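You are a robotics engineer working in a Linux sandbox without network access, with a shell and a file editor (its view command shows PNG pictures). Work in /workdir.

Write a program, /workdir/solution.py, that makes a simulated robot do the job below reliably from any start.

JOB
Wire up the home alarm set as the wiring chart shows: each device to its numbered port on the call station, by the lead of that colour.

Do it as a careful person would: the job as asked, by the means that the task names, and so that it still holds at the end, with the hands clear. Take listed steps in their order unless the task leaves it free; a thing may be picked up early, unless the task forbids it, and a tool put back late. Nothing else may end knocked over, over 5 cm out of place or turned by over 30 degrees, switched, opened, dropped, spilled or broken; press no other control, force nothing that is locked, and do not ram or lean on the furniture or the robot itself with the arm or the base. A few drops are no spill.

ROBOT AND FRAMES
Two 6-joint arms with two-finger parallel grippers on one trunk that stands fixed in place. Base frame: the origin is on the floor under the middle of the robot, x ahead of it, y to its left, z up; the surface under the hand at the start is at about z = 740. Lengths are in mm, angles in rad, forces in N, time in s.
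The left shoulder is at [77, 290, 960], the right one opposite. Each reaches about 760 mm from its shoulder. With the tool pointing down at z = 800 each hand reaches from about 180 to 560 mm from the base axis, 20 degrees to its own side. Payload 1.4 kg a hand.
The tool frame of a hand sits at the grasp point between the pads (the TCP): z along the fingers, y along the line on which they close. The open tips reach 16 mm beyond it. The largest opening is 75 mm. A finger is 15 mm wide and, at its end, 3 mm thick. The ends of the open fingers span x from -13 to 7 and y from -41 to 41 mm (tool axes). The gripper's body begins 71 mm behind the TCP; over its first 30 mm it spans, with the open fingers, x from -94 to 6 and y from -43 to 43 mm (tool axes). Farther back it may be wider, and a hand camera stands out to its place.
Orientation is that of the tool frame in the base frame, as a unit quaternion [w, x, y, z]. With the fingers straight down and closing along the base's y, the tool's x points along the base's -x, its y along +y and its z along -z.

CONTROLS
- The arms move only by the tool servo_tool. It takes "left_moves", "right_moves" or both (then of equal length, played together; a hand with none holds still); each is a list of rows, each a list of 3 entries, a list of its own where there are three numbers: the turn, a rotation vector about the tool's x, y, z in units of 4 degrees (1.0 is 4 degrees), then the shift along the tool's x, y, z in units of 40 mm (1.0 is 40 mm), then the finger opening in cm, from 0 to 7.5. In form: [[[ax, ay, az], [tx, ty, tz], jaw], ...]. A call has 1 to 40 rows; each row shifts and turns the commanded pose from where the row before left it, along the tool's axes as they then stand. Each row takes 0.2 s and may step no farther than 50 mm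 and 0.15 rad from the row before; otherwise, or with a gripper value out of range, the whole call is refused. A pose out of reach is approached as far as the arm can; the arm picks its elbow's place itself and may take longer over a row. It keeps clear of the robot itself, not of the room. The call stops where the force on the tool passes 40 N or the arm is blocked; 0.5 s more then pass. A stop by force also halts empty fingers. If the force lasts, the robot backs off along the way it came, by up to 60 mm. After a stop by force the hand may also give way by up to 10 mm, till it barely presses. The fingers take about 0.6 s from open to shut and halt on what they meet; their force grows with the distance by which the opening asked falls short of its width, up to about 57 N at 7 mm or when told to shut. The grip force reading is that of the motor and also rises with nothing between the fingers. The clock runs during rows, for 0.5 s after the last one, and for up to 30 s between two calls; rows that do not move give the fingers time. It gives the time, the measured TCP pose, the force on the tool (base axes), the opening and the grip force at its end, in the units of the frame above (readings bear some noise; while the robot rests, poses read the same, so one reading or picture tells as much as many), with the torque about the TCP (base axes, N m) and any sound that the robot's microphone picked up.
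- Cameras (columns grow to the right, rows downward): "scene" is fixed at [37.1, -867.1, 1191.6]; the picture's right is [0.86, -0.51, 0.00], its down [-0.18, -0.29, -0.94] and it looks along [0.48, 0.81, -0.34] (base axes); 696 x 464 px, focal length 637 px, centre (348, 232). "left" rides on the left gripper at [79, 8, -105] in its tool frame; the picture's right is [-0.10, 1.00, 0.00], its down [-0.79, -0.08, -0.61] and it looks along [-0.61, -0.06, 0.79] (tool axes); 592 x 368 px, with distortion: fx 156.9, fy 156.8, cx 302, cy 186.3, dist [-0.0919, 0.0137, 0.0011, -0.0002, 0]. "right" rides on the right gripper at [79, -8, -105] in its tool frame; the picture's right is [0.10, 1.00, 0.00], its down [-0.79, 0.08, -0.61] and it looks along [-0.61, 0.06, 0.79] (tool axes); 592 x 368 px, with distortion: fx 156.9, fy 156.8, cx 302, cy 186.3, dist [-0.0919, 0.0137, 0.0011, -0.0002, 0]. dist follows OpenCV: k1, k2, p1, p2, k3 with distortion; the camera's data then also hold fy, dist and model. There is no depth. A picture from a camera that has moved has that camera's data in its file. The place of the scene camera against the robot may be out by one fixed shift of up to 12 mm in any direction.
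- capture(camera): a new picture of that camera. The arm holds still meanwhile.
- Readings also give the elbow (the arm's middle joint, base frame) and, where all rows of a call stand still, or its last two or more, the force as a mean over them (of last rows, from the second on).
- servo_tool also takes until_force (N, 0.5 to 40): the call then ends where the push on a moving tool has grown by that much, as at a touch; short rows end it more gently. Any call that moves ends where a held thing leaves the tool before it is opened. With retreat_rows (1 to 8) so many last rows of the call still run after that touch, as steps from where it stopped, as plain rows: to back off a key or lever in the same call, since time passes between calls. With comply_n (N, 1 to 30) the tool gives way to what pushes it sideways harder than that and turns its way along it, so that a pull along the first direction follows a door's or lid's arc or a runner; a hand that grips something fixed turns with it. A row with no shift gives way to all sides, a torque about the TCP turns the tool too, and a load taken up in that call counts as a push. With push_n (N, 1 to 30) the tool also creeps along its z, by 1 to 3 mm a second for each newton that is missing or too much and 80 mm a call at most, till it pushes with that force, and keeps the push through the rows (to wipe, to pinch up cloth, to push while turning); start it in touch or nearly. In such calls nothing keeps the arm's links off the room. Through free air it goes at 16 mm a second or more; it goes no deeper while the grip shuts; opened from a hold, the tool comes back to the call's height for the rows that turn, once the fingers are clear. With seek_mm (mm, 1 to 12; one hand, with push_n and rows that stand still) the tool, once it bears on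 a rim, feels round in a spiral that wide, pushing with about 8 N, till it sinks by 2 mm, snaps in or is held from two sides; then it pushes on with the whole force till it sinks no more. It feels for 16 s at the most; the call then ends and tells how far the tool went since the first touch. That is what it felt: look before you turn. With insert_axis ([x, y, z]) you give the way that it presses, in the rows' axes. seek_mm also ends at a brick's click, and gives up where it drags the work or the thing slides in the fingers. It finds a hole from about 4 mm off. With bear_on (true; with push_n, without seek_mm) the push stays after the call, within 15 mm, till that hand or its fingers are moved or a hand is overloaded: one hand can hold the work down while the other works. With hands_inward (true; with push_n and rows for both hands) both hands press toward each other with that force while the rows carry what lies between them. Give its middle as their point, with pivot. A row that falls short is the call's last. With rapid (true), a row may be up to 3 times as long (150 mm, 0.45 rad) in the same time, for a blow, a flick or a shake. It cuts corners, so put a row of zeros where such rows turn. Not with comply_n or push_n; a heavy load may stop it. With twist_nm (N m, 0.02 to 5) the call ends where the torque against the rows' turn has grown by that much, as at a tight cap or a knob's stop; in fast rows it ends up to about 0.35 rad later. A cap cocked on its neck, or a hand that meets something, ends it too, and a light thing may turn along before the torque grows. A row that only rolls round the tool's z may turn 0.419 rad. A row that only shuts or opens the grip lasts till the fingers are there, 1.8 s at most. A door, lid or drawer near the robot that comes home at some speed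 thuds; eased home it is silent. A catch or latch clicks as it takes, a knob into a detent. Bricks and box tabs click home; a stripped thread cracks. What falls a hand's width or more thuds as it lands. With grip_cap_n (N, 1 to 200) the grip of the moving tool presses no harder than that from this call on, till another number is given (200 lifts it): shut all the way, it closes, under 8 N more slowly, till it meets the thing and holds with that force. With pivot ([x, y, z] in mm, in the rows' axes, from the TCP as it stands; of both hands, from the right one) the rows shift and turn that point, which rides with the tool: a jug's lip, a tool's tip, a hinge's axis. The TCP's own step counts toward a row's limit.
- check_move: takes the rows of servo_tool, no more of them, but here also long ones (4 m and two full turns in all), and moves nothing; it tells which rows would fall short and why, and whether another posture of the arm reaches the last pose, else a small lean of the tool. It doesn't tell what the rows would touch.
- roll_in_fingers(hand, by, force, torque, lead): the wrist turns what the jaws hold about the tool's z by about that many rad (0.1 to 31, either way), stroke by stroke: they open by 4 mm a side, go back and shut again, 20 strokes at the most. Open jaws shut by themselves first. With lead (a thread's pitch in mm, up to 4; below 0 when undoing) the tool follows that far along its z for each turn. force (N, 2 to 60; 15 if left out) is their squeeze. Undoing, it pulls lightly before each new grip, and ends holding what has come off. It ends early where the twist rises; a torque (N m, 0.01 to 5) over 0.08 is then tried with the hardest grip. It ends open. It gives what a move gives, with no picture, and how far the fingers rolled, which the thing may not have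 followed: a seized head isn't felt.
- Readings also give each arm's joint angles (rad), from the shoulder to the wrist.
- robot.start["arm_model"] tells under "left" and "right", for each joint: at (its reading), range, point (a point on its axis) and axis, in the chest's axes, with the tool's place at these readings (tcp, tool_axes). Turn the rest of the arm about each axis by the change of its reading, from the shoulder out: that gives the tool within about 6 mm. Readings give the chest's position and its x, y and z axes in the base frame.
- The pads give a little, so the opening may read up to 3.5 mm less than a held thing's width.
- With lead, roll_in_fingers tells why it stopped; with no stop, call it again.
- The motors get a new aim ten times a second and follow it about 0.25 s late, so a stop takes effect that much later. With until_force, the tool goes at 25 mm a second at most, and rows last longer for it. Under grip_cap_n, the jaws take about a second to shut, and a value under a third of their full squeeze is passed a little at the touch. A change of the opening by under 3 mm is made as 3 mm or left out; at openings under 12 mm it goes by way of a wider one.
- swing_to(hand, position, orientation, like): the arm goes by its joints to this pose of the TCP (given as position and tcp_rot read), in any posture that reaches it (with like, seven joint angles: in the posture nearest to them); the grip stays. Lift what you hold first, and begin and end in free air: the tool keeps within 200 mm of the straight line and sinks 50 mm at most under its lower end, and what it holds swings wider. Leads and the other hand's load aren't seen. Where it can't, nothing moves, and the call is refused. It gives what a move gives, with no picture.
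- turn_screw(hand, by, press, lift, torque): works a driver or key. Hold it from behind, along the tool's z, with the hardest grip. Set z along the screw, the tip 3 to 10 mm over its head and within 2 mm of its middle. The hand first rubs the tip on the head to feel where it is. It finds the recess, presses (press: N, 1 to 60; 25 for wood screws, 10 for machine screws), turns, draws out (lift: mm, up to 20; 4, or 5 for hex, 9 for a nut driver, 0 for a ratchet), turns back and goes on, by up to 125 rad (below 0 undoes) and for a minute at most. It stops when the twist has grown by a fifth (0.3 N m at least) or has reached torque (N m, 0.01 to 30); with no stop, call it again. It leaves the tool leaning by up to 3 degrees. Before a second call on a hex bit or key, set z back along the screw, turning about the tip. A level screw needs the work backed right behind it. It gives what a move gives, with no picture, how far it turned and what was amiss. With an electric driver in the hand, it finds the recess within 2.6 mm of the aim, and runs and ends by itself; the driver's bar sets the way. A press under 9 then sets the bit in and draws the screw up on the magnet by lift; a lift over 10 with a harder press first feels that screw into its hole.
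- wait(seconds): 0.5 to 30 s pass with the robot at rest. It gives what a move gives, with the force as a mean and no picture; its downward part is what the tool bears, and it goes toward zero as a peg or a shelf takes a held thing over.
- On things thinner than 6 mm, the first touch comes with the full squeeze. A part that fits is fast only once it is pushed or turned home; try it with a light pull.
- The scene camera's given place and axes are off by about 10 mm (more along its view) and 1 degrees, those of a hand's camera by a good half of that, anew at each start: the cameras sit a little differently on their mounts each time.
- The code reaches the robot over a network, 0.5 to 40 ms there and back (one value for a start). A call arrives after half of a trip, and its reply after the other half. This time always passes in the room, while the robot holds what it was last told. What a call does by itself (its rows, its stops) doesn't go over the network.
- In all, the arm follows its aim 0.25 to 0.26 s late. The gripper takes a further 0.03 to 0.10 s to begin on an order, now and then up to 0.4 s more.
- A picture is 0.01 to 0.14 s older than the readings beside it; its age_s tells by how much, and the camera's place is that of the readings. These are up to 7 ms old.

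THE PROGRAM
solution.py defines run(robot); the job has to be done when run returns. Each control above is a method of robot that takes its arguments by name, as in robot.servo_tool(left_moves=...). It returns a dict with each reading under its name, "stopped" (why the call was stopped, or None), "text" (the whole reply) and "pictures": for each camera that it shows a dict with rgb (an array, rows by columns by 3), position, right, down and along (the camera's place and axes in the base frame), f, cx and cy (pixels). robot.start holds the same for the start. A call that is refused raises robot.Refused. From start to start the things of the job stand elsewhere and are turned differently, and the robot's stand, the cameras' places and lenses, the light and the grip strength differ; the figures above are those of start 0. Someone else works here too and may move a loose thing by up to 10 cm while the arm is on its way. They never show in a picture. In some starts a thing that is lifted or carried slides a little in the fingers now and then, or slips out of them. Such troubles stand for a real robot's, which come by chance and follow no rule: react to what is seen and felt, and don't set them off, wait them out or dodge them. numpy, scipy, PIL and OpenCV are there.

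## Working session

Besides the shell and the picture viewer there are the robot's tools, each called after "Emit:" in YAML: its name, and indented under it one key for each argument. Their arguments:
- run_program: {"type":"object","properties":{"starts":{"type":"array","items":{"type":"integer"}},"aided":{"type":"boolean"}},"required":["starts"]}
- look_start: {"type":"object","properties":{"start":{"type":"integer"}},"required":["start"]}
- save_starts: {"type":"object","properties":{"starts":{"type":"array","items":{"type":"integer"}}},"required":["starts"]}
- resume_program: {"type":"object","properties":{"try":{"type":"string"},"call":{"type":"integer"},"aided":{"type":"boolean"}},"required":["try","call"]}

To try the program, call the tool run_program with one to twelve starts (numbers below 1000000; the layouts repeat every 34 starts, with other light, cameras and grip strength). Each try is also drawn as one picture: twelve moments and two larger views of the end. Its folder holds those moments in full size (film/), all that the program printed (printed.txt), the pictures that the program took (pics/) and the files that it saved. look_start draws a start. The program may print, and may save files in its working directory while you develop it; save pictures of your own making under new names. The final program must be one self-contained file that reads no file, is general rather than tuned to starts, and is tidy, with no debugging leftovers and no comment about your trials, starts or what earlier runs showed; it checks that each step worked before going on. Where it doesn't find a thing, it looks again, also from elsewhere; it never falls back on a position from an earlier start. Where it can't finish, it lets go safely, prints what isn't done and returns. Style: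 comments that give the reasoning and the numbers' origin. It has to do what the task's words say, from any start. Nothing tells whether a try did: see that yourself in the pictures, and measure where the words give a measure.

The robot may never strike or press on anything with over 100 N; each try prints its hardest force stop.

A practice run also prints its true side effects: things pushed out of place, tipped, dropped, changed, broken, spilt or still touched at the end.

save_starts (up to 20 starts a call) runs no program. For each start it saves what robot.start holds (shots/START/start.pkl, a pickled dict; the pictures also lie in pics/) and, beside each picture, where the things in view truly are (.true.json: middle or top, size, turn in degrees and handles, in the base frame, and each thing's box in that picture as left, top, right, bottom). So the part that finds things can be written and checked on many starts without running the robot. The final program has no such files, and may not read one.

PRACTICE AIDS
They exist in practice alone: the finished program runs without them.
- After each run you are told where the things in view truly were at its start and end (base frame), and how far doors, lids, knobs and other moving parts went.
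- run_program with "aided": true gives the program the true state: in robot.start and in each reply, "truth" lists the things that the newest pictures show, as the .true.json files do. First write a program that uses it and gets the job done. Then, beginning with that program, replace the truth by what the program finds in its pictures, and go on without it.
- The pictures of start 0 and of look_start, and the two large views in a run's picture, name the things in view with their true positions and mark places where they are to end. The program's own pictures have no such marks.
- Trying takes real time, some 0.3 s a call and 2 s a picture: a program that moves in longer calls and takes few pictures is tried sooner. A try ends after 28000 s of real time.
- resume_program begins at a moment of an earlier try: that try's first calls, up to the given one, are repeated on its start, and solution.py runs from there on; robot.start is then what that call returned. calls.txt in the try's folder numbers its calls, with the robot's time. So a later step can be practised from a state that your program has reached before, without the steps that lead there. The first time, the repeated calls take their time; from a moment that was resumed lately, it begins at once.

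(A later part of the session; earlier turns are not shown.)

```bash
cd /workdir && ls && wc -l src/*.py && cat src/10_geometry.py src/25_room.py
```

```text
build.py
dev
exp
pics
runs
shots
solution.py
src
src_v1
start0
view
  115 src/10_geometry.py
  124 src/20_board.py
   33 src/25_room.py
  251 src/30_hand.py
  185 src/40_leads.py
  391 src/50_job.py
 1099 total
import cv2
import numpy as np
from PIL import Image, ImageDraw, ImageFont
from scipy.optimize import least_squares
from scipy.spatial.transform import Rotation
from scipy.special import ndtr

UP = np.array([0.0, 0.0, 1.0])


# ------------------------------------------------------------------ geometry

def rot(vector):
    return cv2.Rodrigues(np.asarray(vector, float))[0]


def rot_vector(matrix):
    return Rotation.from_matrix(matrix).as_rotvec()


def ahead(heading):
    """The level unit vector of a heading (degrees from x toward y)."""
    return np.array([np.cos(np.radians(heading)), np.sin(np.radians(heading)), 0.0])


def wrap(degrees):
    return (degrees + 180.0) % 360.0 - 180.0


def tool_axes(heading, tilt):
    """Fingers down, then raised by `tilt` degrees toward the heading. They close
    across the heading, and the camera is behind them."""
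    return rot(UP * np.radians(heading)) @ rot([0, -np.radians(tilt), 0]) @ np.diag([-1.0, 1.0, -1.0])


def between(start, end, step=25.0, turn=0.09):
    """Poses along the straight way from one pose to another, without the first."""
    (p0, r0), (p1, r1) = start, end
    swing = rot_vector(r0.T @ r1)
    n = int(max(np.linalg.norm(p1 - p0) / step, np.linalg.norm(swing) / turn)) + 1
    return [(p0 + (p1 - p0) * k / n, r0 @ rot(swing * k / n)) for k in range(1, n + 1)]


class View:
    """A hand camera's picture and where the camera stood, in the board's frame."""

    def __init__(self, picture, pose):
        self.rgb = picture["rgb"].astype(np.float32)
        self.focal = np.array([picture["f"], picture.get("fy", picture["f"])])
        self.centre = np.array([picture["cx"], picture["cy"]])
        self.dist = np.array(picture.get("dist", np.zeros(5)), float)
        self.pose = pose
        self.marks = []
        self.tints = {}

    def project(self, points, pose=None):
        """Pixels of points. What is far outside the field of view gets (-1000, -1000)."""
        position, axes = pose or self.pose
        local = (points - position) @ axes
        depth = np.maximum(local[..., 2], 1e-3)
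        x, y = local[..., 0] / depth, local[..., 1] / depth
        k1, k2, p1, p2, k3 = self.dist
        r = np.minimum(x * x + y * y, 9.0)
        gain = 1 + r * (k1 + r * (k2 + r * k3))
        pixels = np.stack([x * gain + 2 * p1 * x * y + p2 * (r + 2 * x * x),
                           y * gain + 2 * p2 * x * y + p1 * (r + 2 * y * y)], -1)
        return np.where(r[..., None] < 9.0, pixels * self.focal + self.centre, -1000.0)

    def shows(self, pixels, margin=4):
        size = np.array(self.rgb.shape[1::-1])
        return np.all((pixels > margin) & (pixels < size - 1 - margin), -1)

    def sample(self, image, points, pose=None):
        """An image's values at a two-dimensional grid of points."""
        pixels = self.project(points, pose).astype(np.float32)
        return cv2.remap(image, pixels[..., 0], pixels[..., 1], cv2.INTER_CUBIC)


class Chain:
    """One arm's six joints, from the model that the robot gives at the start."""
    JOINTS = [0, 1, 3, 4, 5, 6]  # the third of the seven readings is a dummy

    def __init__(self, start, side):
        model = start["arm_model"][side]
        chest, axes = np.array(start["chest position"]), np.array(start["chest axes"])
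        self.at = np.array(model["at"])[self.JOINTS]
        self.low, self.high = np.array(model["range"])[self.JOINTS].T
        self.points = np.array(model["point"])[self.JOINTS] @ axes + chest
        self.axes = np.array(model["axis"])[self.JOINTS] @ axes
        self.axes /= np.linalg.norm(self.axes, axis=1)[:, None]
        self.tcp = np.array(model["tcp"]) @ axes + chest
        self.tool = Rotation.from_matrix((np.array(model["tool_axes"]) @ axes).T).as_matrix()

    def forward(self, q):
        """The tool's position and axes, and each joint's axis and point."""
        turn, shift, axes, points = np.eye(3), np.zeros(3), [], []
        for axis, point, angle in zip(self.axes, self.points, q - self.at):
            axes.append(turn @ axis)
            points.append(turn @ point + shift)
            turn = turn @ rot(axis * angle)
            shift = points[-1] - turn @ point
        return turn @ self.tcp + shift, turn @ self.tool, np.array(axes), np.array(points)

    def inverse(self, pose, q):
        """Joint angles near q for a pose, and whether they reach it (damped Newton steps;
        200 mm, about the hand's length, weighs turns against shifts)."""
        for _ in range(25):
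            position, tool, axes, points = self.forward(q)
            miss = np.r_[pose[0] - position, 200 * rot_vector(pose[1] @ tool.T)]
            if np.abs(miss).max() < 0.02:
                break
            jacobian = np.vstack([np.cross(axes, position - points).T, 200 * axes.T])
            step = np.linalg.solve(jacobian.T @ jacobian + 50 * np.eye(6), jacobian.T @ miss)
            q = np.clip(q + step / max(1.0, np.abs(step).max() / 0.5), self.low, self.high)
        return q, np.abs(miss).max() < 0.5


# ------------------------------------------------------------------ what the hands keep clear of

# Blocks on the table, as x from, x to, y from, y to and height.
BLOCKS = np.array([
    [0, 113, -268, 268, 13],  # the base plate
    [0, 50, 208, 268, 96], [0, 100, 100, 200, 100], [0, 100, -98, 98, 74],  # door, smoke, station
    [0, 50, -178, -98, 123], [0, 80, -262, -187, 62], [10, 70, -255, -195, 78],  # gas, help, its button
    [120, 400, -345, 345, 45], [140, 400, -345, 345, 90], [160, 400, -345, 345, 270],  # the leaning chart
    [-140, 400, -900, -505, 42], [140, 400, -900, -545, 270],  # the nebuliser's parts and chart
    [-300, 400, 560, 900, 40],  # things on the next table
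], float)
LANE = -85.0  # x at which a hand passes before the board and the plugs in it


def gripper_points(jaw):
    """Points on the outline of the fingers, the body and the camera, in the tool's frame.
    Shut fingers are taken to hold a plug, whose pin stands out beyond them."""
    half = jaw / 2
    outline = np.array([[-94, 43, -101], [-94, 43, -50], [-58, half + 28, -38], [-34, half + 18, -19],
                        [-5, half + 3, 16], [7, half + 3, 16], [7, half + 33, -50], [7, 43, -101],
                        [70, 22, -91], [93, 22, -91], [93, 22, -119]])
    edge = np.vstack([np.linspace(a, b, 5) for a, b in zip(outline, outline[1:])])
    return np.vstack([edge * [1, side, 1] for side in (-1, 0, 1)] + [[-20, 0, 38]] * bool(jaw < 14))


def clearance(pose, jaw, blocks):
    """The distance between the gripper and the nearest block."""
    points = (pose[0] + gripper_points(jaw) @ pose[1].T)[:, None]
    low = np.c_[blocks[:, 0], blocks[:, 2], np.full(len(blocks), -100.0)]
    outside = np.maximum(np.maximum(low - points, points - blocks[:, [1, 3, 4]]), 0)
    return np.linalg.norm(outside, axis=2).min()
```

```bash
cd /workdir && cat src/30_hand.py
```

```text
# ------------------------------------------------------------------ one arm

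class Trouble(Exception):
    """A step did not work; the message says how."""


class Hand:
    """An arm with its gripper and camera. Poses in and out are true ones, in the board's frame.

    The readings are off by degrees, so a Kalman filter learns from every picture of the
    board: the board's place, each joint's offset, the sag of the three joints that carry
    the weight, the camera's seat on the gripper, and a play that changes as joints move."""
    BOARD, OFFSET, SAG, SEAT, PLAY = slice(0, 4), slice(4, 10), slice(10, 13), slice(13, 19), slice(19, 25)
    PLAY_SPREAD = np.radians([0.15, 0.12, 0.12, 0.25, 0.25, 0.2])
    # How far (rad) friction keeps each joint behind its command, read off slow moves to and fro.
    FRICTION = np.array([0.0085, 0.021, 0.017, 0.02, 0.0135, 0.015])
    STIFFNESS = np.array([80.0, 80.0, 80.0, 10.0, 10.0, 10.0])  # N m for each rad of that lag

    def __init__(self, robot, side):
        self.robot, self.side = robot, side
        self.sign = 1 if side == "left" else -1
        self.chain = Chain(robot.start, side)
        self.jaw = 75.0
        self.read(robot.start)
        self.command = self.q
        self.lead, self.touching = np.zeros(6), False
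        self.blocks = BLOCKS
        picture = robot.start["pictures"][side]
        position, tool = self.chain.forward(self.q)[:2]
        axes = Rotation.from_matrix(np.array([picture[k] for k in ("right", "down", "along")]).T).as_matrix()
        self.seat = (picture["position"] - position) @ tool, tool.T @ axes
        # Until it is seen, the board is taken to be half a metre ahead, on the 740 mm table.
        self.state = np.r_[510.0, 0.0, 740.0, np.zeros(22)]
        self.spread = np.diag(np.r_[100, 150, 4, 0.2, np.radians([1, 0.8, 0.8, 2.5, 2.5, 2.5, 0.25, 0.25, 0.3]),
                                    [6.0] * 3, np.radians([0.6] * 3), self.PLAY_SPREAD] ** 2)
        self.q_seen = self.q

    # ---- where the hand is

    def read(self, reply):
        """Take a call's readings. The pose reads finer than the joints do, so solve for them."""
        w, x, y, z = reply[self.side + "_tcp_rot"]
        pose = np.array(reply[self.side + "_position"]), Rotation.from_quat([x, y, z, w]).as_matrix()
        self.q = self.chain.inverse(pose, np.array(reply[self.side + "_joint angles"])[Chain.JOINTS])[0]
        self.width = reply[self.side + "_grip_width"]
        self.force = np.array(reply[self.side + "_force"])
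        self.reply = reply

    def levers(self, q):
        """The hand's weight's lever about the three pitch joints, in dm from a middling posture."""
        position, tool, axes, points = self.chain.forward(q)
        weight = position + tool @ [-44, 0, -110]
        return -np.cross(axes[1:4], weight - points[1:4])[:, 2] / 100 - [3.5, 2.5, 0.5]

    def joint_error(self, levers, state):
        return state[self.OFFSET] + state[self.PLAY] + np.r_[0, state[self.SAG] * levers, 0, 0]

    def tool_at(self, q, state=None, levers=None):
        state = self.state if state is None else state
        levers = self.levers(q) if levers is None else levers
        position, tool = self.chain.forward(q + self.joint_error(levers, state))[:2]
        board = rot(UP * state[3])
        return (position - state[:3]) @ board, board.T @ tool

    def camera_on(self, pose, state=None):
        seat = (self.state if state is None else state)[self.SEAT]
        return pose[0] + pose[1] @ (self.seat[0] + seat[:3]), pose[1] @ rot(seat[3:]) @ self.seat[1]

    @property
    def pose(self):
        return self.tool_at(self.q)

    def joints_for(self, pose, near):
        """The readings at which the tool truly has this pose, and whether it can."""
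        board = rot(UP * self.state[3])
        error = self.joint_error(self.levers(near), self.state)
        q, reached = self.chain.inverse((board @ pose[0] + self.state[:3], board @ pose[1]), near + error)
        return q - self.joint_error(self.levers(q - error), self.state), reached

    # ---- learning from pictures

    def learn(self, view, marks, tips=(), noise=0.25):
        """The filter's state and spread after seeing [(point, pixel)] of board marks and of
        fingertips (tool frame). Iterated, with ever less weight on what does not fit."""
        levers = self.levers(self.q)
        seen = np.array([pixel for _, pixel in [*marks, *tips]]).ravel()

        def expected(state):
            position, tool = pose = self.tool_at(self.q, state, levers)
            points = [p for p, _ in marks] + [position + tool @ p for p, _ in tips]
            return view.project(np.array(points), self.camera_on(pose, state)).ravel()

        state, steps = self.state, np.sqrt(np.diag(self.spread)) * 1e-3
        for slack in (np.inf, np.inf, 4.0, 2.0, 2.0):
            now = expected(state)
            jacobian = np.array([expected(state + step) - now for step in np.diag(steps)]).T / steps
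            miss = np.linalg.norm((seen - now).reshape(-1, 2), axis=1).repeat(2)
            variance = np.diag(noise ** 2 + (miss / slack) ** 2 + (miss / slack) ** 4 / noise ** 2)
            gain = np.linalg.solve(jacobian @ self.spread @ jacobian.T + variance, jacobian @ self.spread).T
            state = self.state + gain @ (seen - now + jacobian @ (state - self.state))
        fitting = np.sum(np.linalg.norm((seen - expected(state)).reshape(-1, 2), axis=1) < 3 * noise)
        spread = self.spread - gain @ jacobian @ self.spread
        return state, (spread + spread.T) / 2, fitting

    def look(self, search=False):
        """Take a picture and learn from the board in it. view.marks is empty if it wasn't seen."""
        picture = self.robot.capture(camera=self.side)["pictures"][self.side]
        # The farther a joint has moved, the less is left of the play it had.
        kept = np.ones(len(self.state))
        kept[self.PLAY] = 0.9 * np.exp(-np.abs(self.q - self.q_seen) / 0.3)
        self.state, self.spread, self.q_seen = self.state * kept, self.spread * np.outer(kept, kept), self.q
        self.spread[self.PLAY, self.PLAY] += np.diag(self.PLAY_SPREAD ** 2 * (1 - kept[self.PLAY] ** 2))
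        view = View(picture, self.camera_on(self.pose))
        if search:
            names = search_board(view)
            if len(names) >= 5:
                self.lock_on(view, self.learn(view, names, noise=0.7)[0], (10, 5, 3), 8)
        elif not self.lock_on(view, self.state, (10, 5, 3), 3):
            self.lock_on(view, self.state, (28, 10, 5, 3), 5)
        view.pose = self.camera_on(self.pose)
        return view

    def lock_on(self, view, state, radii, least):
        """Match the marks within ever smaller radii, and keep what they teach if they agree."""
        for radius in radii:
            view.pose = self.camera_on(self.tool_at(self.q, state), state)
            marks = match_marks(view, radius)
            if len(marks) < 3:
                break
            state, spread, fitting = self.learn(view, marks)
            if radius < 10 and fitting >= max(least, 0.75 * len(marks)):
                self.state, self.spread, view.marks = state, spread, marks
                break
        return bool(view.marks)

    def learn_seat(self, view):
        """Fix the camera's seat from the two fingertips; tells whether both were seen."""
        position, tool = self.pose
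        # The corners of the 3 mm thick tips that are nearest to the camera.
        corners = [np.array([7.0, side * (self.width / 2 + 1.5), 16.0]) for side in (-1, 1)]
        tips = [(corner, find_tip(view, view.project(position + tool @ corner), 18)) for corner in corners]
        if any(pixel is None for _, pixel in tips):
            return False
        state, spread, fitting = self.learn(view, [], tips, noise=0.4)
        if fitting == 2:
            self.state, self.spread = state, spread
        return fitting == 2

    # ---- moving

    def send(self, commands, jaw=None, **options):
        """Play joint commands as rows, in as many calls as it takes. False if a call was stopped."""
        self.jaw = self.jaw if jaw is None else jaw
        rows, last = [], self.chain.forward(self.command)[:2]
        for q in commands:
            for pose in between(last, self.chain.forward(q)[:2], 48.0, 0.145):
                turn, shift = rot_vector(last[1].T @ pose[1]), (pose[0] - last[0]) @ last[1]
                rows.append([(np.degrees(turn) / 4).tolist(), (shift / 40).tolist(), self.jaw / 10])
                last = pose
            self.lead = np.clip(self.lead + q - self.command, -self.FRICTION, self.FRICTION)
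            self.command = q
        fell_short = False
        for first in range(0, len(rows), 40):
            self.read(self.robot.servo_tool(**{self.side + "_moves": rows[first:first + 40]}, **options))
            fell_short |= "out of reach" in self.reply["text"]
            if self.reply["stopped"]:
                self.command, self.lead = self.q, np.zeros(6)  # a stop takes the command back to the tool
                return False
        if fell_short:
            self.relax()  # the robot's command is no longer the one reckoned here
        return True

    def follow(self, path, jaw=None):
        """Move the joints along a path of readings. Each joint's command leads it by the friction,
        in the direction it is to go, so that it doesn't stop short. What else lies between command
        and reading is kept over short ways, unless it comes from touching something."""
        rest = np.clip(self.command - self.q - self.lead, -0.025, 0.025) * (not self.touching)
        lead, last, commands = self.lead, self.q, []
        for q in path:
            lead = np.clip(lead + 12 * (q - last), -self.FRICTION, self.FRICTION)
            fading = np.exp(-np.abs(q - self.q).max() / 0.6)
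            commands.append(np.clip(q + lead + fading * rest, self.chain.low, self.chain.high))
            last = q
        return self.send(commands + commands[-1:], jaw)

    def plan(self, poses, step):
        """Readings along straight lines through poses; None if one of them is out of reach."""
        path, last = [self.q], self.pose
        for target in poses:
            for pose in between(last, target, step):
                q, reached = self.joints_for(pose, path[-1])
                path.append(q)
            if not reached:
                return None
            last = target
        return path

    def move(self, *poses, jaw=None, step=25.0, touching=False):
        """Go through poses by straight lines. `touching`: it may end against something."""
        path = self.plan(poses, step)
        if path is None:
            raise Trouble(f"the {self.side} hand cannot reach {np.round(poses[-1][0])}")
        arrived, self.touching = self.follow(path[1:], jaw), touching
        if not arrived or np.linalg.norm(self.pose[0] - poses[-1][0]) > 30:
            raise Trouble(f"the {self.side} hand did not get to its place ({self.reply['stopped']})")

    def travel(self, target, *beyond, jaw=None, step=30.0):
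        """Go to a pose by the first way that is clear: straight, along the lane, or over the top.
        The poses `beyond` it are added unchecked."""
        start, opening = self.pose, max(self.width, jaw or 0)
        room = max(0, min(17, *(clearance(pose, opening, self.blocks) for pose in (start, target))) - 2)
        for x, z in ((np.inf, 0), (LANE, 0), (np.inf, 160), (LANE, 160)):
            way = [(np.array([min(p[0], x), p[1], max(p[2], z)]), tool) for p, tool in (start, target)]
            way = [pose for pose, end in zip(way, (start, target)) if np.any(pose[0] != end[0])] + [target]
            path = self.plan(way, 20.0)
            if path and all(clearance(self.tool_at(q), opening, self.blocks) > room for q in path[1:]):
                return self.move(*way, *beyond, jaw=jaw, step=step)
        raise Trouble(f"the {self.side} hand has no clear way to {np.round(target[0])}")

    def can_hold(self, pose, jaw):
        """Whether a pose is clear of things and in reach, with 15 mm to spare for corrections."""
        shifted = [(pose[0] + shift, pose[1]) for shift in ([15, 0, 0], [-15, 0, 45])]
        return clearance(pose, jaw, self.blocks) > 8 and all(self.joints_for(p, self.q)[1] for p in shifted)

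    def shift(self, by, **options):
        position, tool = self.pose
        self.move((position + by, tool), **options)

    def loaded(self, pose, point, force):
        """The command at which the hand keeps a pose while a point of it (tool frame) exerts a force."""
        q = self.joints_for(pose, self.q)[0]
        position, tool, axes, points = self.chain.forward(q)
        torques = np.cross(axes, position + tool @ point - points) @ (rot(UP * self.state[3]) @ force) / 1000
        return q + torques / self.STIFFNESS

    def tool_way(self, way, command):
        """A direction in the axes that the rows have at a command."""
        return (rot(UP * self.state[3]) @ way @ self.chain.forward(command)[1]).tolist()

    def grip(self, jaw):
        self.send([self.command] * 4, jaw)

    def relax(self):
        """Set the command to where the tool is, so that it presses on nothing."""
        q = self.q
        position, tool = self.chain.forward(q)[:2]
        x, y, z, w = Rotation.from_matrix(tool).as_quat()
        self.read(self.robot.swing_to(hand=self.side, position=position.tolist(), orientation=[w, x, y, z]))
        self.command, self.lead = q, np.zeros(6)
```

```bash
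cd /workdir && cat src/50_job.py
```

```text
# ------------------------------------------------------------------ the job

# The wiring chart, under the hand on whose side each lead and its sockets are. The device comes
# first: it is nearer to the lead, so the lead's other end stays out on free table.
WIRING = {"left": [("red", "smoke"), ("red", "port 1"), ("green", "door"), ("green", "port 2")],
          "right": [("yellow", "gas"), ("yellow", "port 4"), ("blue", "help"), ("blue", "port 3")]}

# At this tilt the gripper's nose clears the gas alarm, and the camera still clears the table.
TILT = 45.0
LEVEL = tool_axes(0, TILT)
FORWARD = ahead(0)
JAW = 30.0  # the opening round a plug: 9 mm to spare a side, and clear of the next plug
CORD_JAW = 22.0  # the same to spare round a cord
HOME_GAP = 2.8  # a plug that only rests on its catch stands 6 mm proud; pictures tell it to 2 mm


def pose_at(x, y, z, heading, tilt):
    return np.array([x, y, z], float), tool_axes(heading, tilt)


def grasp_pose(plug, z):
    """The fingers take the back of the body, so that they stay clear of the socket's face."""
    return pose_at(*plug.at(-13)[:2], z, plug.heading, TILT)


def cluttered(views, plug, point, heading, jaw):
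    """Whether anything but this plug and its cord lies where the fingers come down round a point."""
    along, aside = np.mgrid[-12:13:2.0, -jaw / 2 - 5:jaw / 2 + 6:2.0]
    points = np.r_[point[:2], 3] + along[..., None] * ahead(heading) + aside[..., None] * ahead(heading + 90)
    own = np.vstack([plug.at(10), plug.at(5), plug.cord])
    widths = np.where(np.arange(len(own)) < 7, 11, 8)  # radius of body and cord, and 5 mm of blur
    foreign = np.all(np.linalg.norm(points[:, :, None] - own, axis=3) > widths, 2)
    return any(np.sum((purity_at(views, colour, points) > 0.4) & (foreign | (colour != plug.colour))) > 3
               for colour in COLOURS)


class Fitter:
    """One hand at work. `filled` is shared by both: for each socket with a plug in it, the
    plug's colour and how much of its pin was last seen to show."""

    def __init__(self, robot, side, filled):
        self.hand, self.filled = Hand(robot, side), filled
        self.troubles = (Trouble, robot.Refused)
        self.knows_board, self.begun, self.taken_at = False, set(), None

    def pose(self, x, y, z, heading, tilt):
        """A pose given for the left hand, mirrored for the right one."""
        return pose_at(x, self.hand.sign * y, z, self.hand.sign * heading, tilt)

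    def sockets_of(self, colour):
        return [SOCKETS[socket] for socket, (there, _) in self.filled.items() if there == colour]

    def park(self):
        position, tool = self.pose(-200, 380, 230, 0, 10)
        self.hand.travel((position - [0, self.hand.state[1], 0], tool), step=40)

    def find_board(self):
        """Find the board, then look at it from several postures, so that the joints' errors show."""
        hand = self.hand
        for place in ((-140, 70, 125, 0, 40), (-170, 20, 140, 0, 35), (-150, 150, 150, -15, 30), (-130, 0, 110, 5, 45)):
            hand.move(self.pose(*place), jaw=40, step=40)
            if hand.look(search=True).marks:
                break
        else:
            raise Trouble(f"the {hand.side} hand's camera does not find the alarm set")
        for place in ((-100, 50, 95, 15, 45), (-130, 190, 110, -25, 35)):
            hand.move(self.pose(*place), step=40)
            hand.look()
        for place in ((-170, 100, 90, -10, 5), (-150, 30, 80, 0, 5), (-160, 180, 80, -20, 0)):
            hand.move(self.pose(*place), step=40)
            if hand.learn_seat(hand.look()):
                break
        self.knows_board = True
        dbg('board', hand.side, hand.state[:3], np.degrees(hand.state[3]), hand.state[13:16])

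    # ---- finding a lead

    def survey(self, colour, least_views):
        """The lead's loose plugs, each with its cord, and the views that were taken."""
        seated = [np.array([-BODY_HALF, y, SOCKET_Z]) for y in self.sockets_of(colour)]
        loose, views, found, plugs = 2 - len(seated), [], [], []
        for place in ((-100, 280, 130, 0, 0), (10, 380, 150, 0, 15), (-110, 130, 120, 0, 0),
                      (-70, 390, 120, 10, 5), (60, 420, 110, 0, 25), (-150, 240, 100, 15, 0)):
            if not self.hand.can_hold(self.pose(*place), 75):
                continue
            self.hand.travel(self.pose(*place), jaw=75, step=40)
            view = self.hand.look()
            views.append(view)
            found += [plug for plug in find_plugs(view, colour)
                      if all(np.linalg.norm(view.project(plug.middle) - view.project(s)) > 12 for s in seated)]
            plugs = []
            for plug in sorted(found, key=lambda plug: -plug.score):
                plug.colour, plug.cord = colour, trace_cord(views, colour, plug)
                if len(plug.cord) > 12 and all(np.linalg.norm(plug.middle - p.middle) > 12 for p in plugs):
                    plugs.append(plug)
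            sure = [plug for plug in plugs if plug.score > 0.6]
            if sure and len(views) >= max(least_views, 1 if len(sure) >= loose else 2):
                plugs = sure
                break
        dbg('survey', colour, len(views), [(p.middle[:2].round(), round(p.heading), round(float(p.score), 2), len(p.cord)) for p in plugs])
        if not plugs:
            raise Trouble(f"no loose {colour} plug is in sight")
        return sorted(plugs[:loose], key=self.outerness), views

    def outerness(self, plug):
        """Less for the plug on the board's side of a lead: its cord bends outward. Taken first,
        it leaves the lead uncrossed. A degree of bend counts as 2 mm of place."""
        steps = np.diff(plug.cord[:MIDDLE], axis=0)
        headings = np.degrees(np.unwrap(np.arctan2(steps[:, 1], steps[:, 0])))
        return self.hand.sign * (2 * (headings[-3:].mean() - headings[0]) + plug.middle[1])

    def handy(self, plug, views):
        """Whether a plug can be taken as it lies, for a socket."""
        return (abs(plug.heading) < 100 and self.hand.can_hold(grasp_pose(plug, 18), JAW)
                and not cluttered(views, plug, plug.at(-7), plug.heading, JAW))

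    # ---- taking hold

    def close_on(self, position, tool):
        """Lower the open fingers onto the table and shut them there. Pressing would jam them."""
        hand = self.hand
        hand.move((np.r_[position[:2], 45], tool), (np.r_[position[:2], 28], tool), step=12)
        hand.look()
        hand.move((np.r_[position[:2], 16], tool), step=4, touching=True)
        hand.shift(0.8 * UP, touching=True)
        hand.grip(0)
        dbg('closed', hand.width, hand.pose[0] - np.r_[position[:2], 0], hand.force)

    def pick(self, plug):
        """Take a plug from the table. Returns where it is in the hand's level frame."""
        hand, colour = self.hand, plug.colour
        # From this high the camera looks down on the plug at 45 degrees, with the wrist as it will grasp.
        hand.travel(grasp_pose(plug, 120), jaw=JAW)
        view = hand.look()
        again = [p for p in find_plugs(view, colour, plug.middle)
                 if np.linalg.norm(p.middle - plug.middle) < 15 and abs(wrap(p.heading - plug.heading)) < 25]
        dbg('hover', len(view.marks), [((p.middle - plug.middle)[:2], round(wrap(p.heading - plug.heading)), round(float(p.score), 2)) for p in again])
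        if not again:
            raise Trouble(f"the {colour} plug is no longer where it was seen")
        plug = again[0]
        self.close_on(*grasp_pose(plug, 0))
        if not 8 < hand.width < 13:
            raise Trouble(f"the fingers missed the {colour} plug")
        self.taken_at = grasp_pose(plug, 22)
        hand.look()
        position, tool = hand.pose
        frame = tool @ LEVEL.T
        held = Plug((plug.middle - position) @ frame * [1, 0, 1], 0, np.degrees(np.arcsin((plug.axis @ frame)[2])))
        dbg('held', held.middle, held.pitch)
        hand.shift(65 * UP, step=15)
        return held

    def free_spot(self, colour, views, attempt):
        """The y of a place before the board that is free of other leads: just beyond the board's
        end, or beside the plug that is already in. Each attempt tries another distance."""
        tied, sign = self.sockets_of(colour), self.hand.sign
        spots = tied[0] + sign * np.arange(60, 200, 20) if tied else sign * np.arange(230, 410, 20)
        liked = (tied[0] + sign * 110 if tied else sign * 330) + sign * 40 * (0, 1, -1)[attempt % 3]
        x, y = np.mgrid[-120:-30:3.0, -60:60:3.0]

        def cost(spot):
            points = np.stack([x, y + spot, 0 * x], -1)
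            crowd = sum(np.sum(purity_at(views, other, points) > 0.4) for other in COLOURS if other != colour)
            return 5 * crowd + abs(spot - liked)

        return min(spots, key=cost)

    def plan_tow(self, plugs, views, attempt):
        """Where to take a lead's cord, as (plug, point's number, pose), and the pose to drag it to."""
        hand, colour = self.hand, plugs[0].colour
        tied, spot = self.sockets_of(colour), self.free_spot(colour, views, attempt)
        # A loose lead is taken near its middle, so that both plugs follow.
        best = (8 if tied else 25) + (0, 5, -3)[attempt % 3]
        choices = [(abs(k - best) + tilt / 5 + abs(skew) / 10 + 2 * n, n, k, tilt, skew)
                   for n, plug in enumerate(plugs) for k in range(5, len(plug.cord) - 4, 2)
                   for tilt in (10, 25, 42) for skew in (0, -25, 25, 180, 155, -155)]
        for _, n, k, tilt, skew in sorted(choices):
            plug = plugs[n]
            way = plug.cord[k - 1] - plug.cord[k + 1]
            heading = np.degrees(np.arctan2(way[1], way[0])) + skew
            tool = tool_axes(heading, tilt)
            position = np.r_[(plug.cord[k] - tool @ [7 if tilt > 15 else 3, 0, 16])[:2], 18]
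            if not hand.can_hold((position, tool), CORD_JAW) or cluttered(views, plug, plug.cord[k], heading, CORD_JAW):
                continue
            # As far as the arm allows, the hand also turns the lead toward the board.
            for share, end_tilt in ((1, 15), (1, tilt), (0.5, 15), (0.5, tilt), (0, 15), (0, tilt)):
                turn = rot(UP * np.radians(-share * plug.heading))
                x = -75 + turn[0] @ (position - plug.middle)
                y = spot + turn[1] @ (position - (plug.middle if tied else plug.cord[:MIDDLE][-1]))
                # Farther back the table ends, or the arm would meet the robot's trunk.
                goal = pose_at(max(x, -215, 285 - hand.state[0]), y, 23, heading - share * plug.heading, end_tilt)
                if hand.can_hold(goal, CORD_JAW):
                    dbg('tow', colour, n, k, tilt, skew, share, position, goal[0])
                    return plug, k, (position, tool), goal
        raise Trouble(f"the {colour} lead cannot be taken anywhere")

    def tow(self, plugs, views, attempt):
        """Drag a lead by its cord till its loose plugs lie on free table, pointing at the board."""
        hand = self.hand
        plug, k, (position, tool), goal = self.plan_tow(plugs, views, attempt)
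        hand.travel((position + 70 * UP, tool), (position + 37 * UP, tool), jaw=CORD_JAW)
        across = np.arange(-12, 12.1, 1.0)[:, None] * tool[:, 1]
        shown = purity_at([hand.look()], plug.colour, plug.cord[k - 1:k + 2] + across[:, None]).mean(1)
        dbg('cord', shown.max(), np.average(across, 0, shown ** 4 + 1e-9))
        if shown.max() < 0.4:
            raise Trouble(f"the {plug.colour} cord is no longer where it was seen")
        self.close_on(position + np.average(across, 0, shown ** 4), tool)
        hand.look()  # DEV
        hand.shift(35 * UP, step=10)
        hand.travel((goal[0] + [20, 0, 30], goal[1]), goal, step=12)
        hand.look()  # DEV
        hand.grip(CORD_JAW)
        hand.shift(60 * UP, step=15)

    def fetch(self, colour, attempt):
        """Take one of a lead's loose plugs. If they lie badly, tow the lead instead and return None."""
        plugs, views = self.survey(colour, 1 + attempt // 2)
        # From beside the board, a loose lead's other end would be drawn round the board's corner.
        if self.sockets_of(colour) or max(plug.middle[0] for plug in plugs) < 25 or attempt > 3:
            for plug in plugs[:1 if attempt < 2 else 2]:
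                if self.handy(plug, views):
                    return self.pick(plug)
        self.tow(plugs, views, attempt)
        return None

    # ---- plugging in

    def sunk(self, socket, held, depth, up=0.0):
        """The pose at which the held plug is level, with its pin that deep in a socket."""
        tool = tool_axes(0, TILT - held.pitch)
        return np.array([depth, SOCKETS[socket], SOCKET_Z + up]) - tool @ (held.at(BODY_HALF + PIN) @ LEVEL), tool

    def tip(self, socket, held):
        position, tool = self.hand.pose
        return position + tool @ (held.at(BODY_HALF + PIN) @ LEVEL) - [0, SOCKETS[socket], SOCKET_Z]

    def pressing(self, socket, held, depth, force):
        return self.hand.loaded(self.sunk(socket, held, depth), held.middle @ LEVEL, force * FORWARD)

    def aim(self, socket, held, up, depths):
        """Near a socket step by step, till a picture has the pin 4 mm before it and in line."""
        for depth in (*depths, -4, -4, -4, -4):
            self.hand.move(self.sunk(socket, held, depth, up), step=3)
            dbg('tip  ctl', self.tip(socket, held) - [depth, 0, up])
            view = self.hand.look()
            dbg('tip', self.tip(socket, held), self.hand.width, len(view.marks))
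            if depth == -4 and np.abs(self.tip(socket, held)[1:] - [0, up]).max() < 1.2:
                return

    def enter(self, socket, held):
        """Bring the pin into a socket, up to its catch."""
        hand = self.hand
        hand.travel(self.sunk(socket, held, -45, 45), self.sunk(socket, held, -22, 2), step=22)
        hand.look()
        # The soft wrist lets a pin that meets the face slide down it, so it is aimed a little high.
        for up, depths in ((2, (-14, -9)), (4.5, (-8,)), (-0.5, (-8,))):
            self.aim(socket, held, up, depths)
            dbg('AIMED', socket, self.tip(socket, held))
            hand.move(self.sunk(socket, held, 6, up), step=2.5, touching=True)
            dbg('tip', self.tip(socket, held), hand.force)
            commands = [self.pressing(socket, held, 6 + force / 4, force) for force in (2, 4, 6, 8, 10, 12)]
            hand.send(list(np.repeat(commands, 2, 0)))
            dbg('PRESSED', self.tip(socket, held), hand.force)
            # Under 12 N the readings show about 3 mm that the pin has not gone; the catch is 7 mm in.
            if self.tip(socket, held)[0] > 5.5:
                return
            hand.relax()
            dbg('MISS', self.tip(socket, held))
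            hand.move(self.sunk(socket, held, -13, up), step=5)
        raise Trouble(f"the plug does not go into the {socket} socket")

    def push_home(self, socket, held):
        """Push, harder each time, till the plug snaps in; then let it go."""
        hand = self.hand
        for force in (22, 24.5, 27):
            command = self.pressing(socket, held, 11, force)
            ramp = list(np.linspace(hand.command, command, 6)[1:])
            hand.send(ramp + [command] * 8, push_n=force, bear_on=True, insert_axis=hand.tool_way(FORWARD, command))
            snapped = "snap" in hand.reply.get("heard", "")
            dbg('pushed', force, self.tip(socket, held), hand.force, snapped)
            hand.relax()
            dbg('relaxed', self.tip(socket, held), hand.force)
            if snapped:
                break
            if self.tip(socket, held)[0] < 4:
                raise Trouble(f"the pin has missed the {socket} socket")
        self.taken_at = None
        hand.grip(JAW)
        hand.shift([-15, 0, 45], step=12)

    def regrip(self, socket, gap):
        """Take hold of a plug that stands proud of its socket."""
        hand, held = self.hand, Plug([13, 0, -12.5], 0)
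        hand.travel(self.sunk(socket, held, PIN - gap - 15, 45), self.sunk(socket, held, PIN - gap - 5, 15), jaw=JAW)
        hand.look()
        hand.move(self.sunk(socket, held, PIN - gap), step=4)
        hand.grip(0)
        if not 8 < hand.width < 13:
            raise Trouble(f"the fingers missed the plug in the {socket} socket")
        return held

    def inspect(self, colour, socket):
        """Look, from two sides if need be, whether a plug is in a socket and how much pin shows."""
        hand, y = self.hand, SOCKETS[socket]
        self.filled.pop(socket, None)
        for side in (hand.sign, -hand.sign):
            hand.travel(pose_at(-60, y + 45 * side, 95, -25 * side, 25), jaw=75)
            view = hand.look()
            guess = Plug([-BODY_HALF - 3, y, SOCKET_Z], 0)
            across = np.cross(guess.middle - view.pose[0], FORWARD)
            plug = fit_plug([view], colour, guess, [[6, 0, 0, 0, 0], [*across / np.linalg.norm(across), 0, 0]])
            score = likeness(view, colour, plug.middle[None], plug.axis[None])[0]
            dbg('gap', socket, plug.middle - [-BODY_HALF, y, SOCKET_Z], score, len(view.marks))
            if score > 0.35:
                self.filled[socket] = colour, -BODY_HALF - plug.middle[0]
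                return

    def let_go(self):
        """After any trouble: stop pressing, lay a held plug back where it lay, and rise."""
        hand, taken_at = self.hand, self.taken_at
        self.taken_at = None
        try:
            hand.relax()
            if taken_at and hand.width > 6:
                if hand.pose[0][0] > -60 and abs(hand.pose[0][1]) < 250:
                    hand.shift(-25 * FORWARD, step=8)  # the pin may be in a socket
                hand.shift(max(0, 85 - hand.pose[0][2]) * UP, step=15)
                hand.travel((taken_at[0] + 60 * UP, taken_at[1]), taken_at, step=20)
        except self.troubles as trouble:
            print(f"{trouble}; letting go where it is")
        hand.grip(max(hand.jaw, JAW))
        hand.shift(max(0, 85 - hand.pose[0][2]) * UP, step=15)

    def connect(self, colour, socket, attempts):
        """See to it that a plug of this colour is fully home in a socket. True if it already was."""
        due = socket in self.begun
        for attempt in attempts:
            try:
                if due:
                    self.inspect(colour, socket)
                if is_home(self.filled, socket) or attempt == attempts[-1]:
                    return is_home(self.filled, socket) and attempt == attempts[0]
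                # A plug in its socket, and its cord, which comes down to the table over 100 mm.
                self.hand.blocks = np.vstack([BLOCKS, *([-90, 0, SOCKETS[s] - 8, SOCKETS[s] + 8, 41]
                                                        for s in self.filled if s != socket)])
                due = socket in self.filled
                held = self.regrip(socket, self.filled[socket][1]) if due else self.fetch(colour, attempt)
                if held is None:
                    continue
                self.begun.add(socket)
                if not due:
                    due = True
                    self.enter(socket, held)
                self.push_home(socket, held)
            except self.troubles as trouble:
                print(f"{trouble}; trying again")
                dbg('TROUBLE', trouble)
                self.let_go()
        return False

    def work(self, attempts):
        """Go over this hand's sockets and park. True if all were found home, with nothing to do."""
        found_home = False
        try:
            if not self.knows_board:
                self.find_board()
            found_home = all([self.connect(colour, socket, attempts) for colour, socket in WIRING[self.hand.side]])
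        except self.troubles as trouble:
            print(trouble)
            dbg('TROUBLE', trouble)
        self.park()
        return found_home


def is_home(filled, socket):
    return socket in filled and filled[socket][1] < HOME_GAP


def run(robot):
    filled = {}
    fitters = [Fitter(robot, side, filled) for side in WIRING]
    fitters[1].park()
    # Later work may disturb earlier plugs, so rounds go on till one finds nothing to do.
    for first in range(0, 24, 8):
        if all([fitter.work(range(first, first + 8)) for fitter in fitters]):
            break
    undone = [f"{colour} plug in {socket}" for jobs in WIRING.values() for colour, socket in jobs
              if not is_home(filled, socket)]
    print("Not done: " + ", ".join(undone) if undone else "All eight plugs are home.")
```

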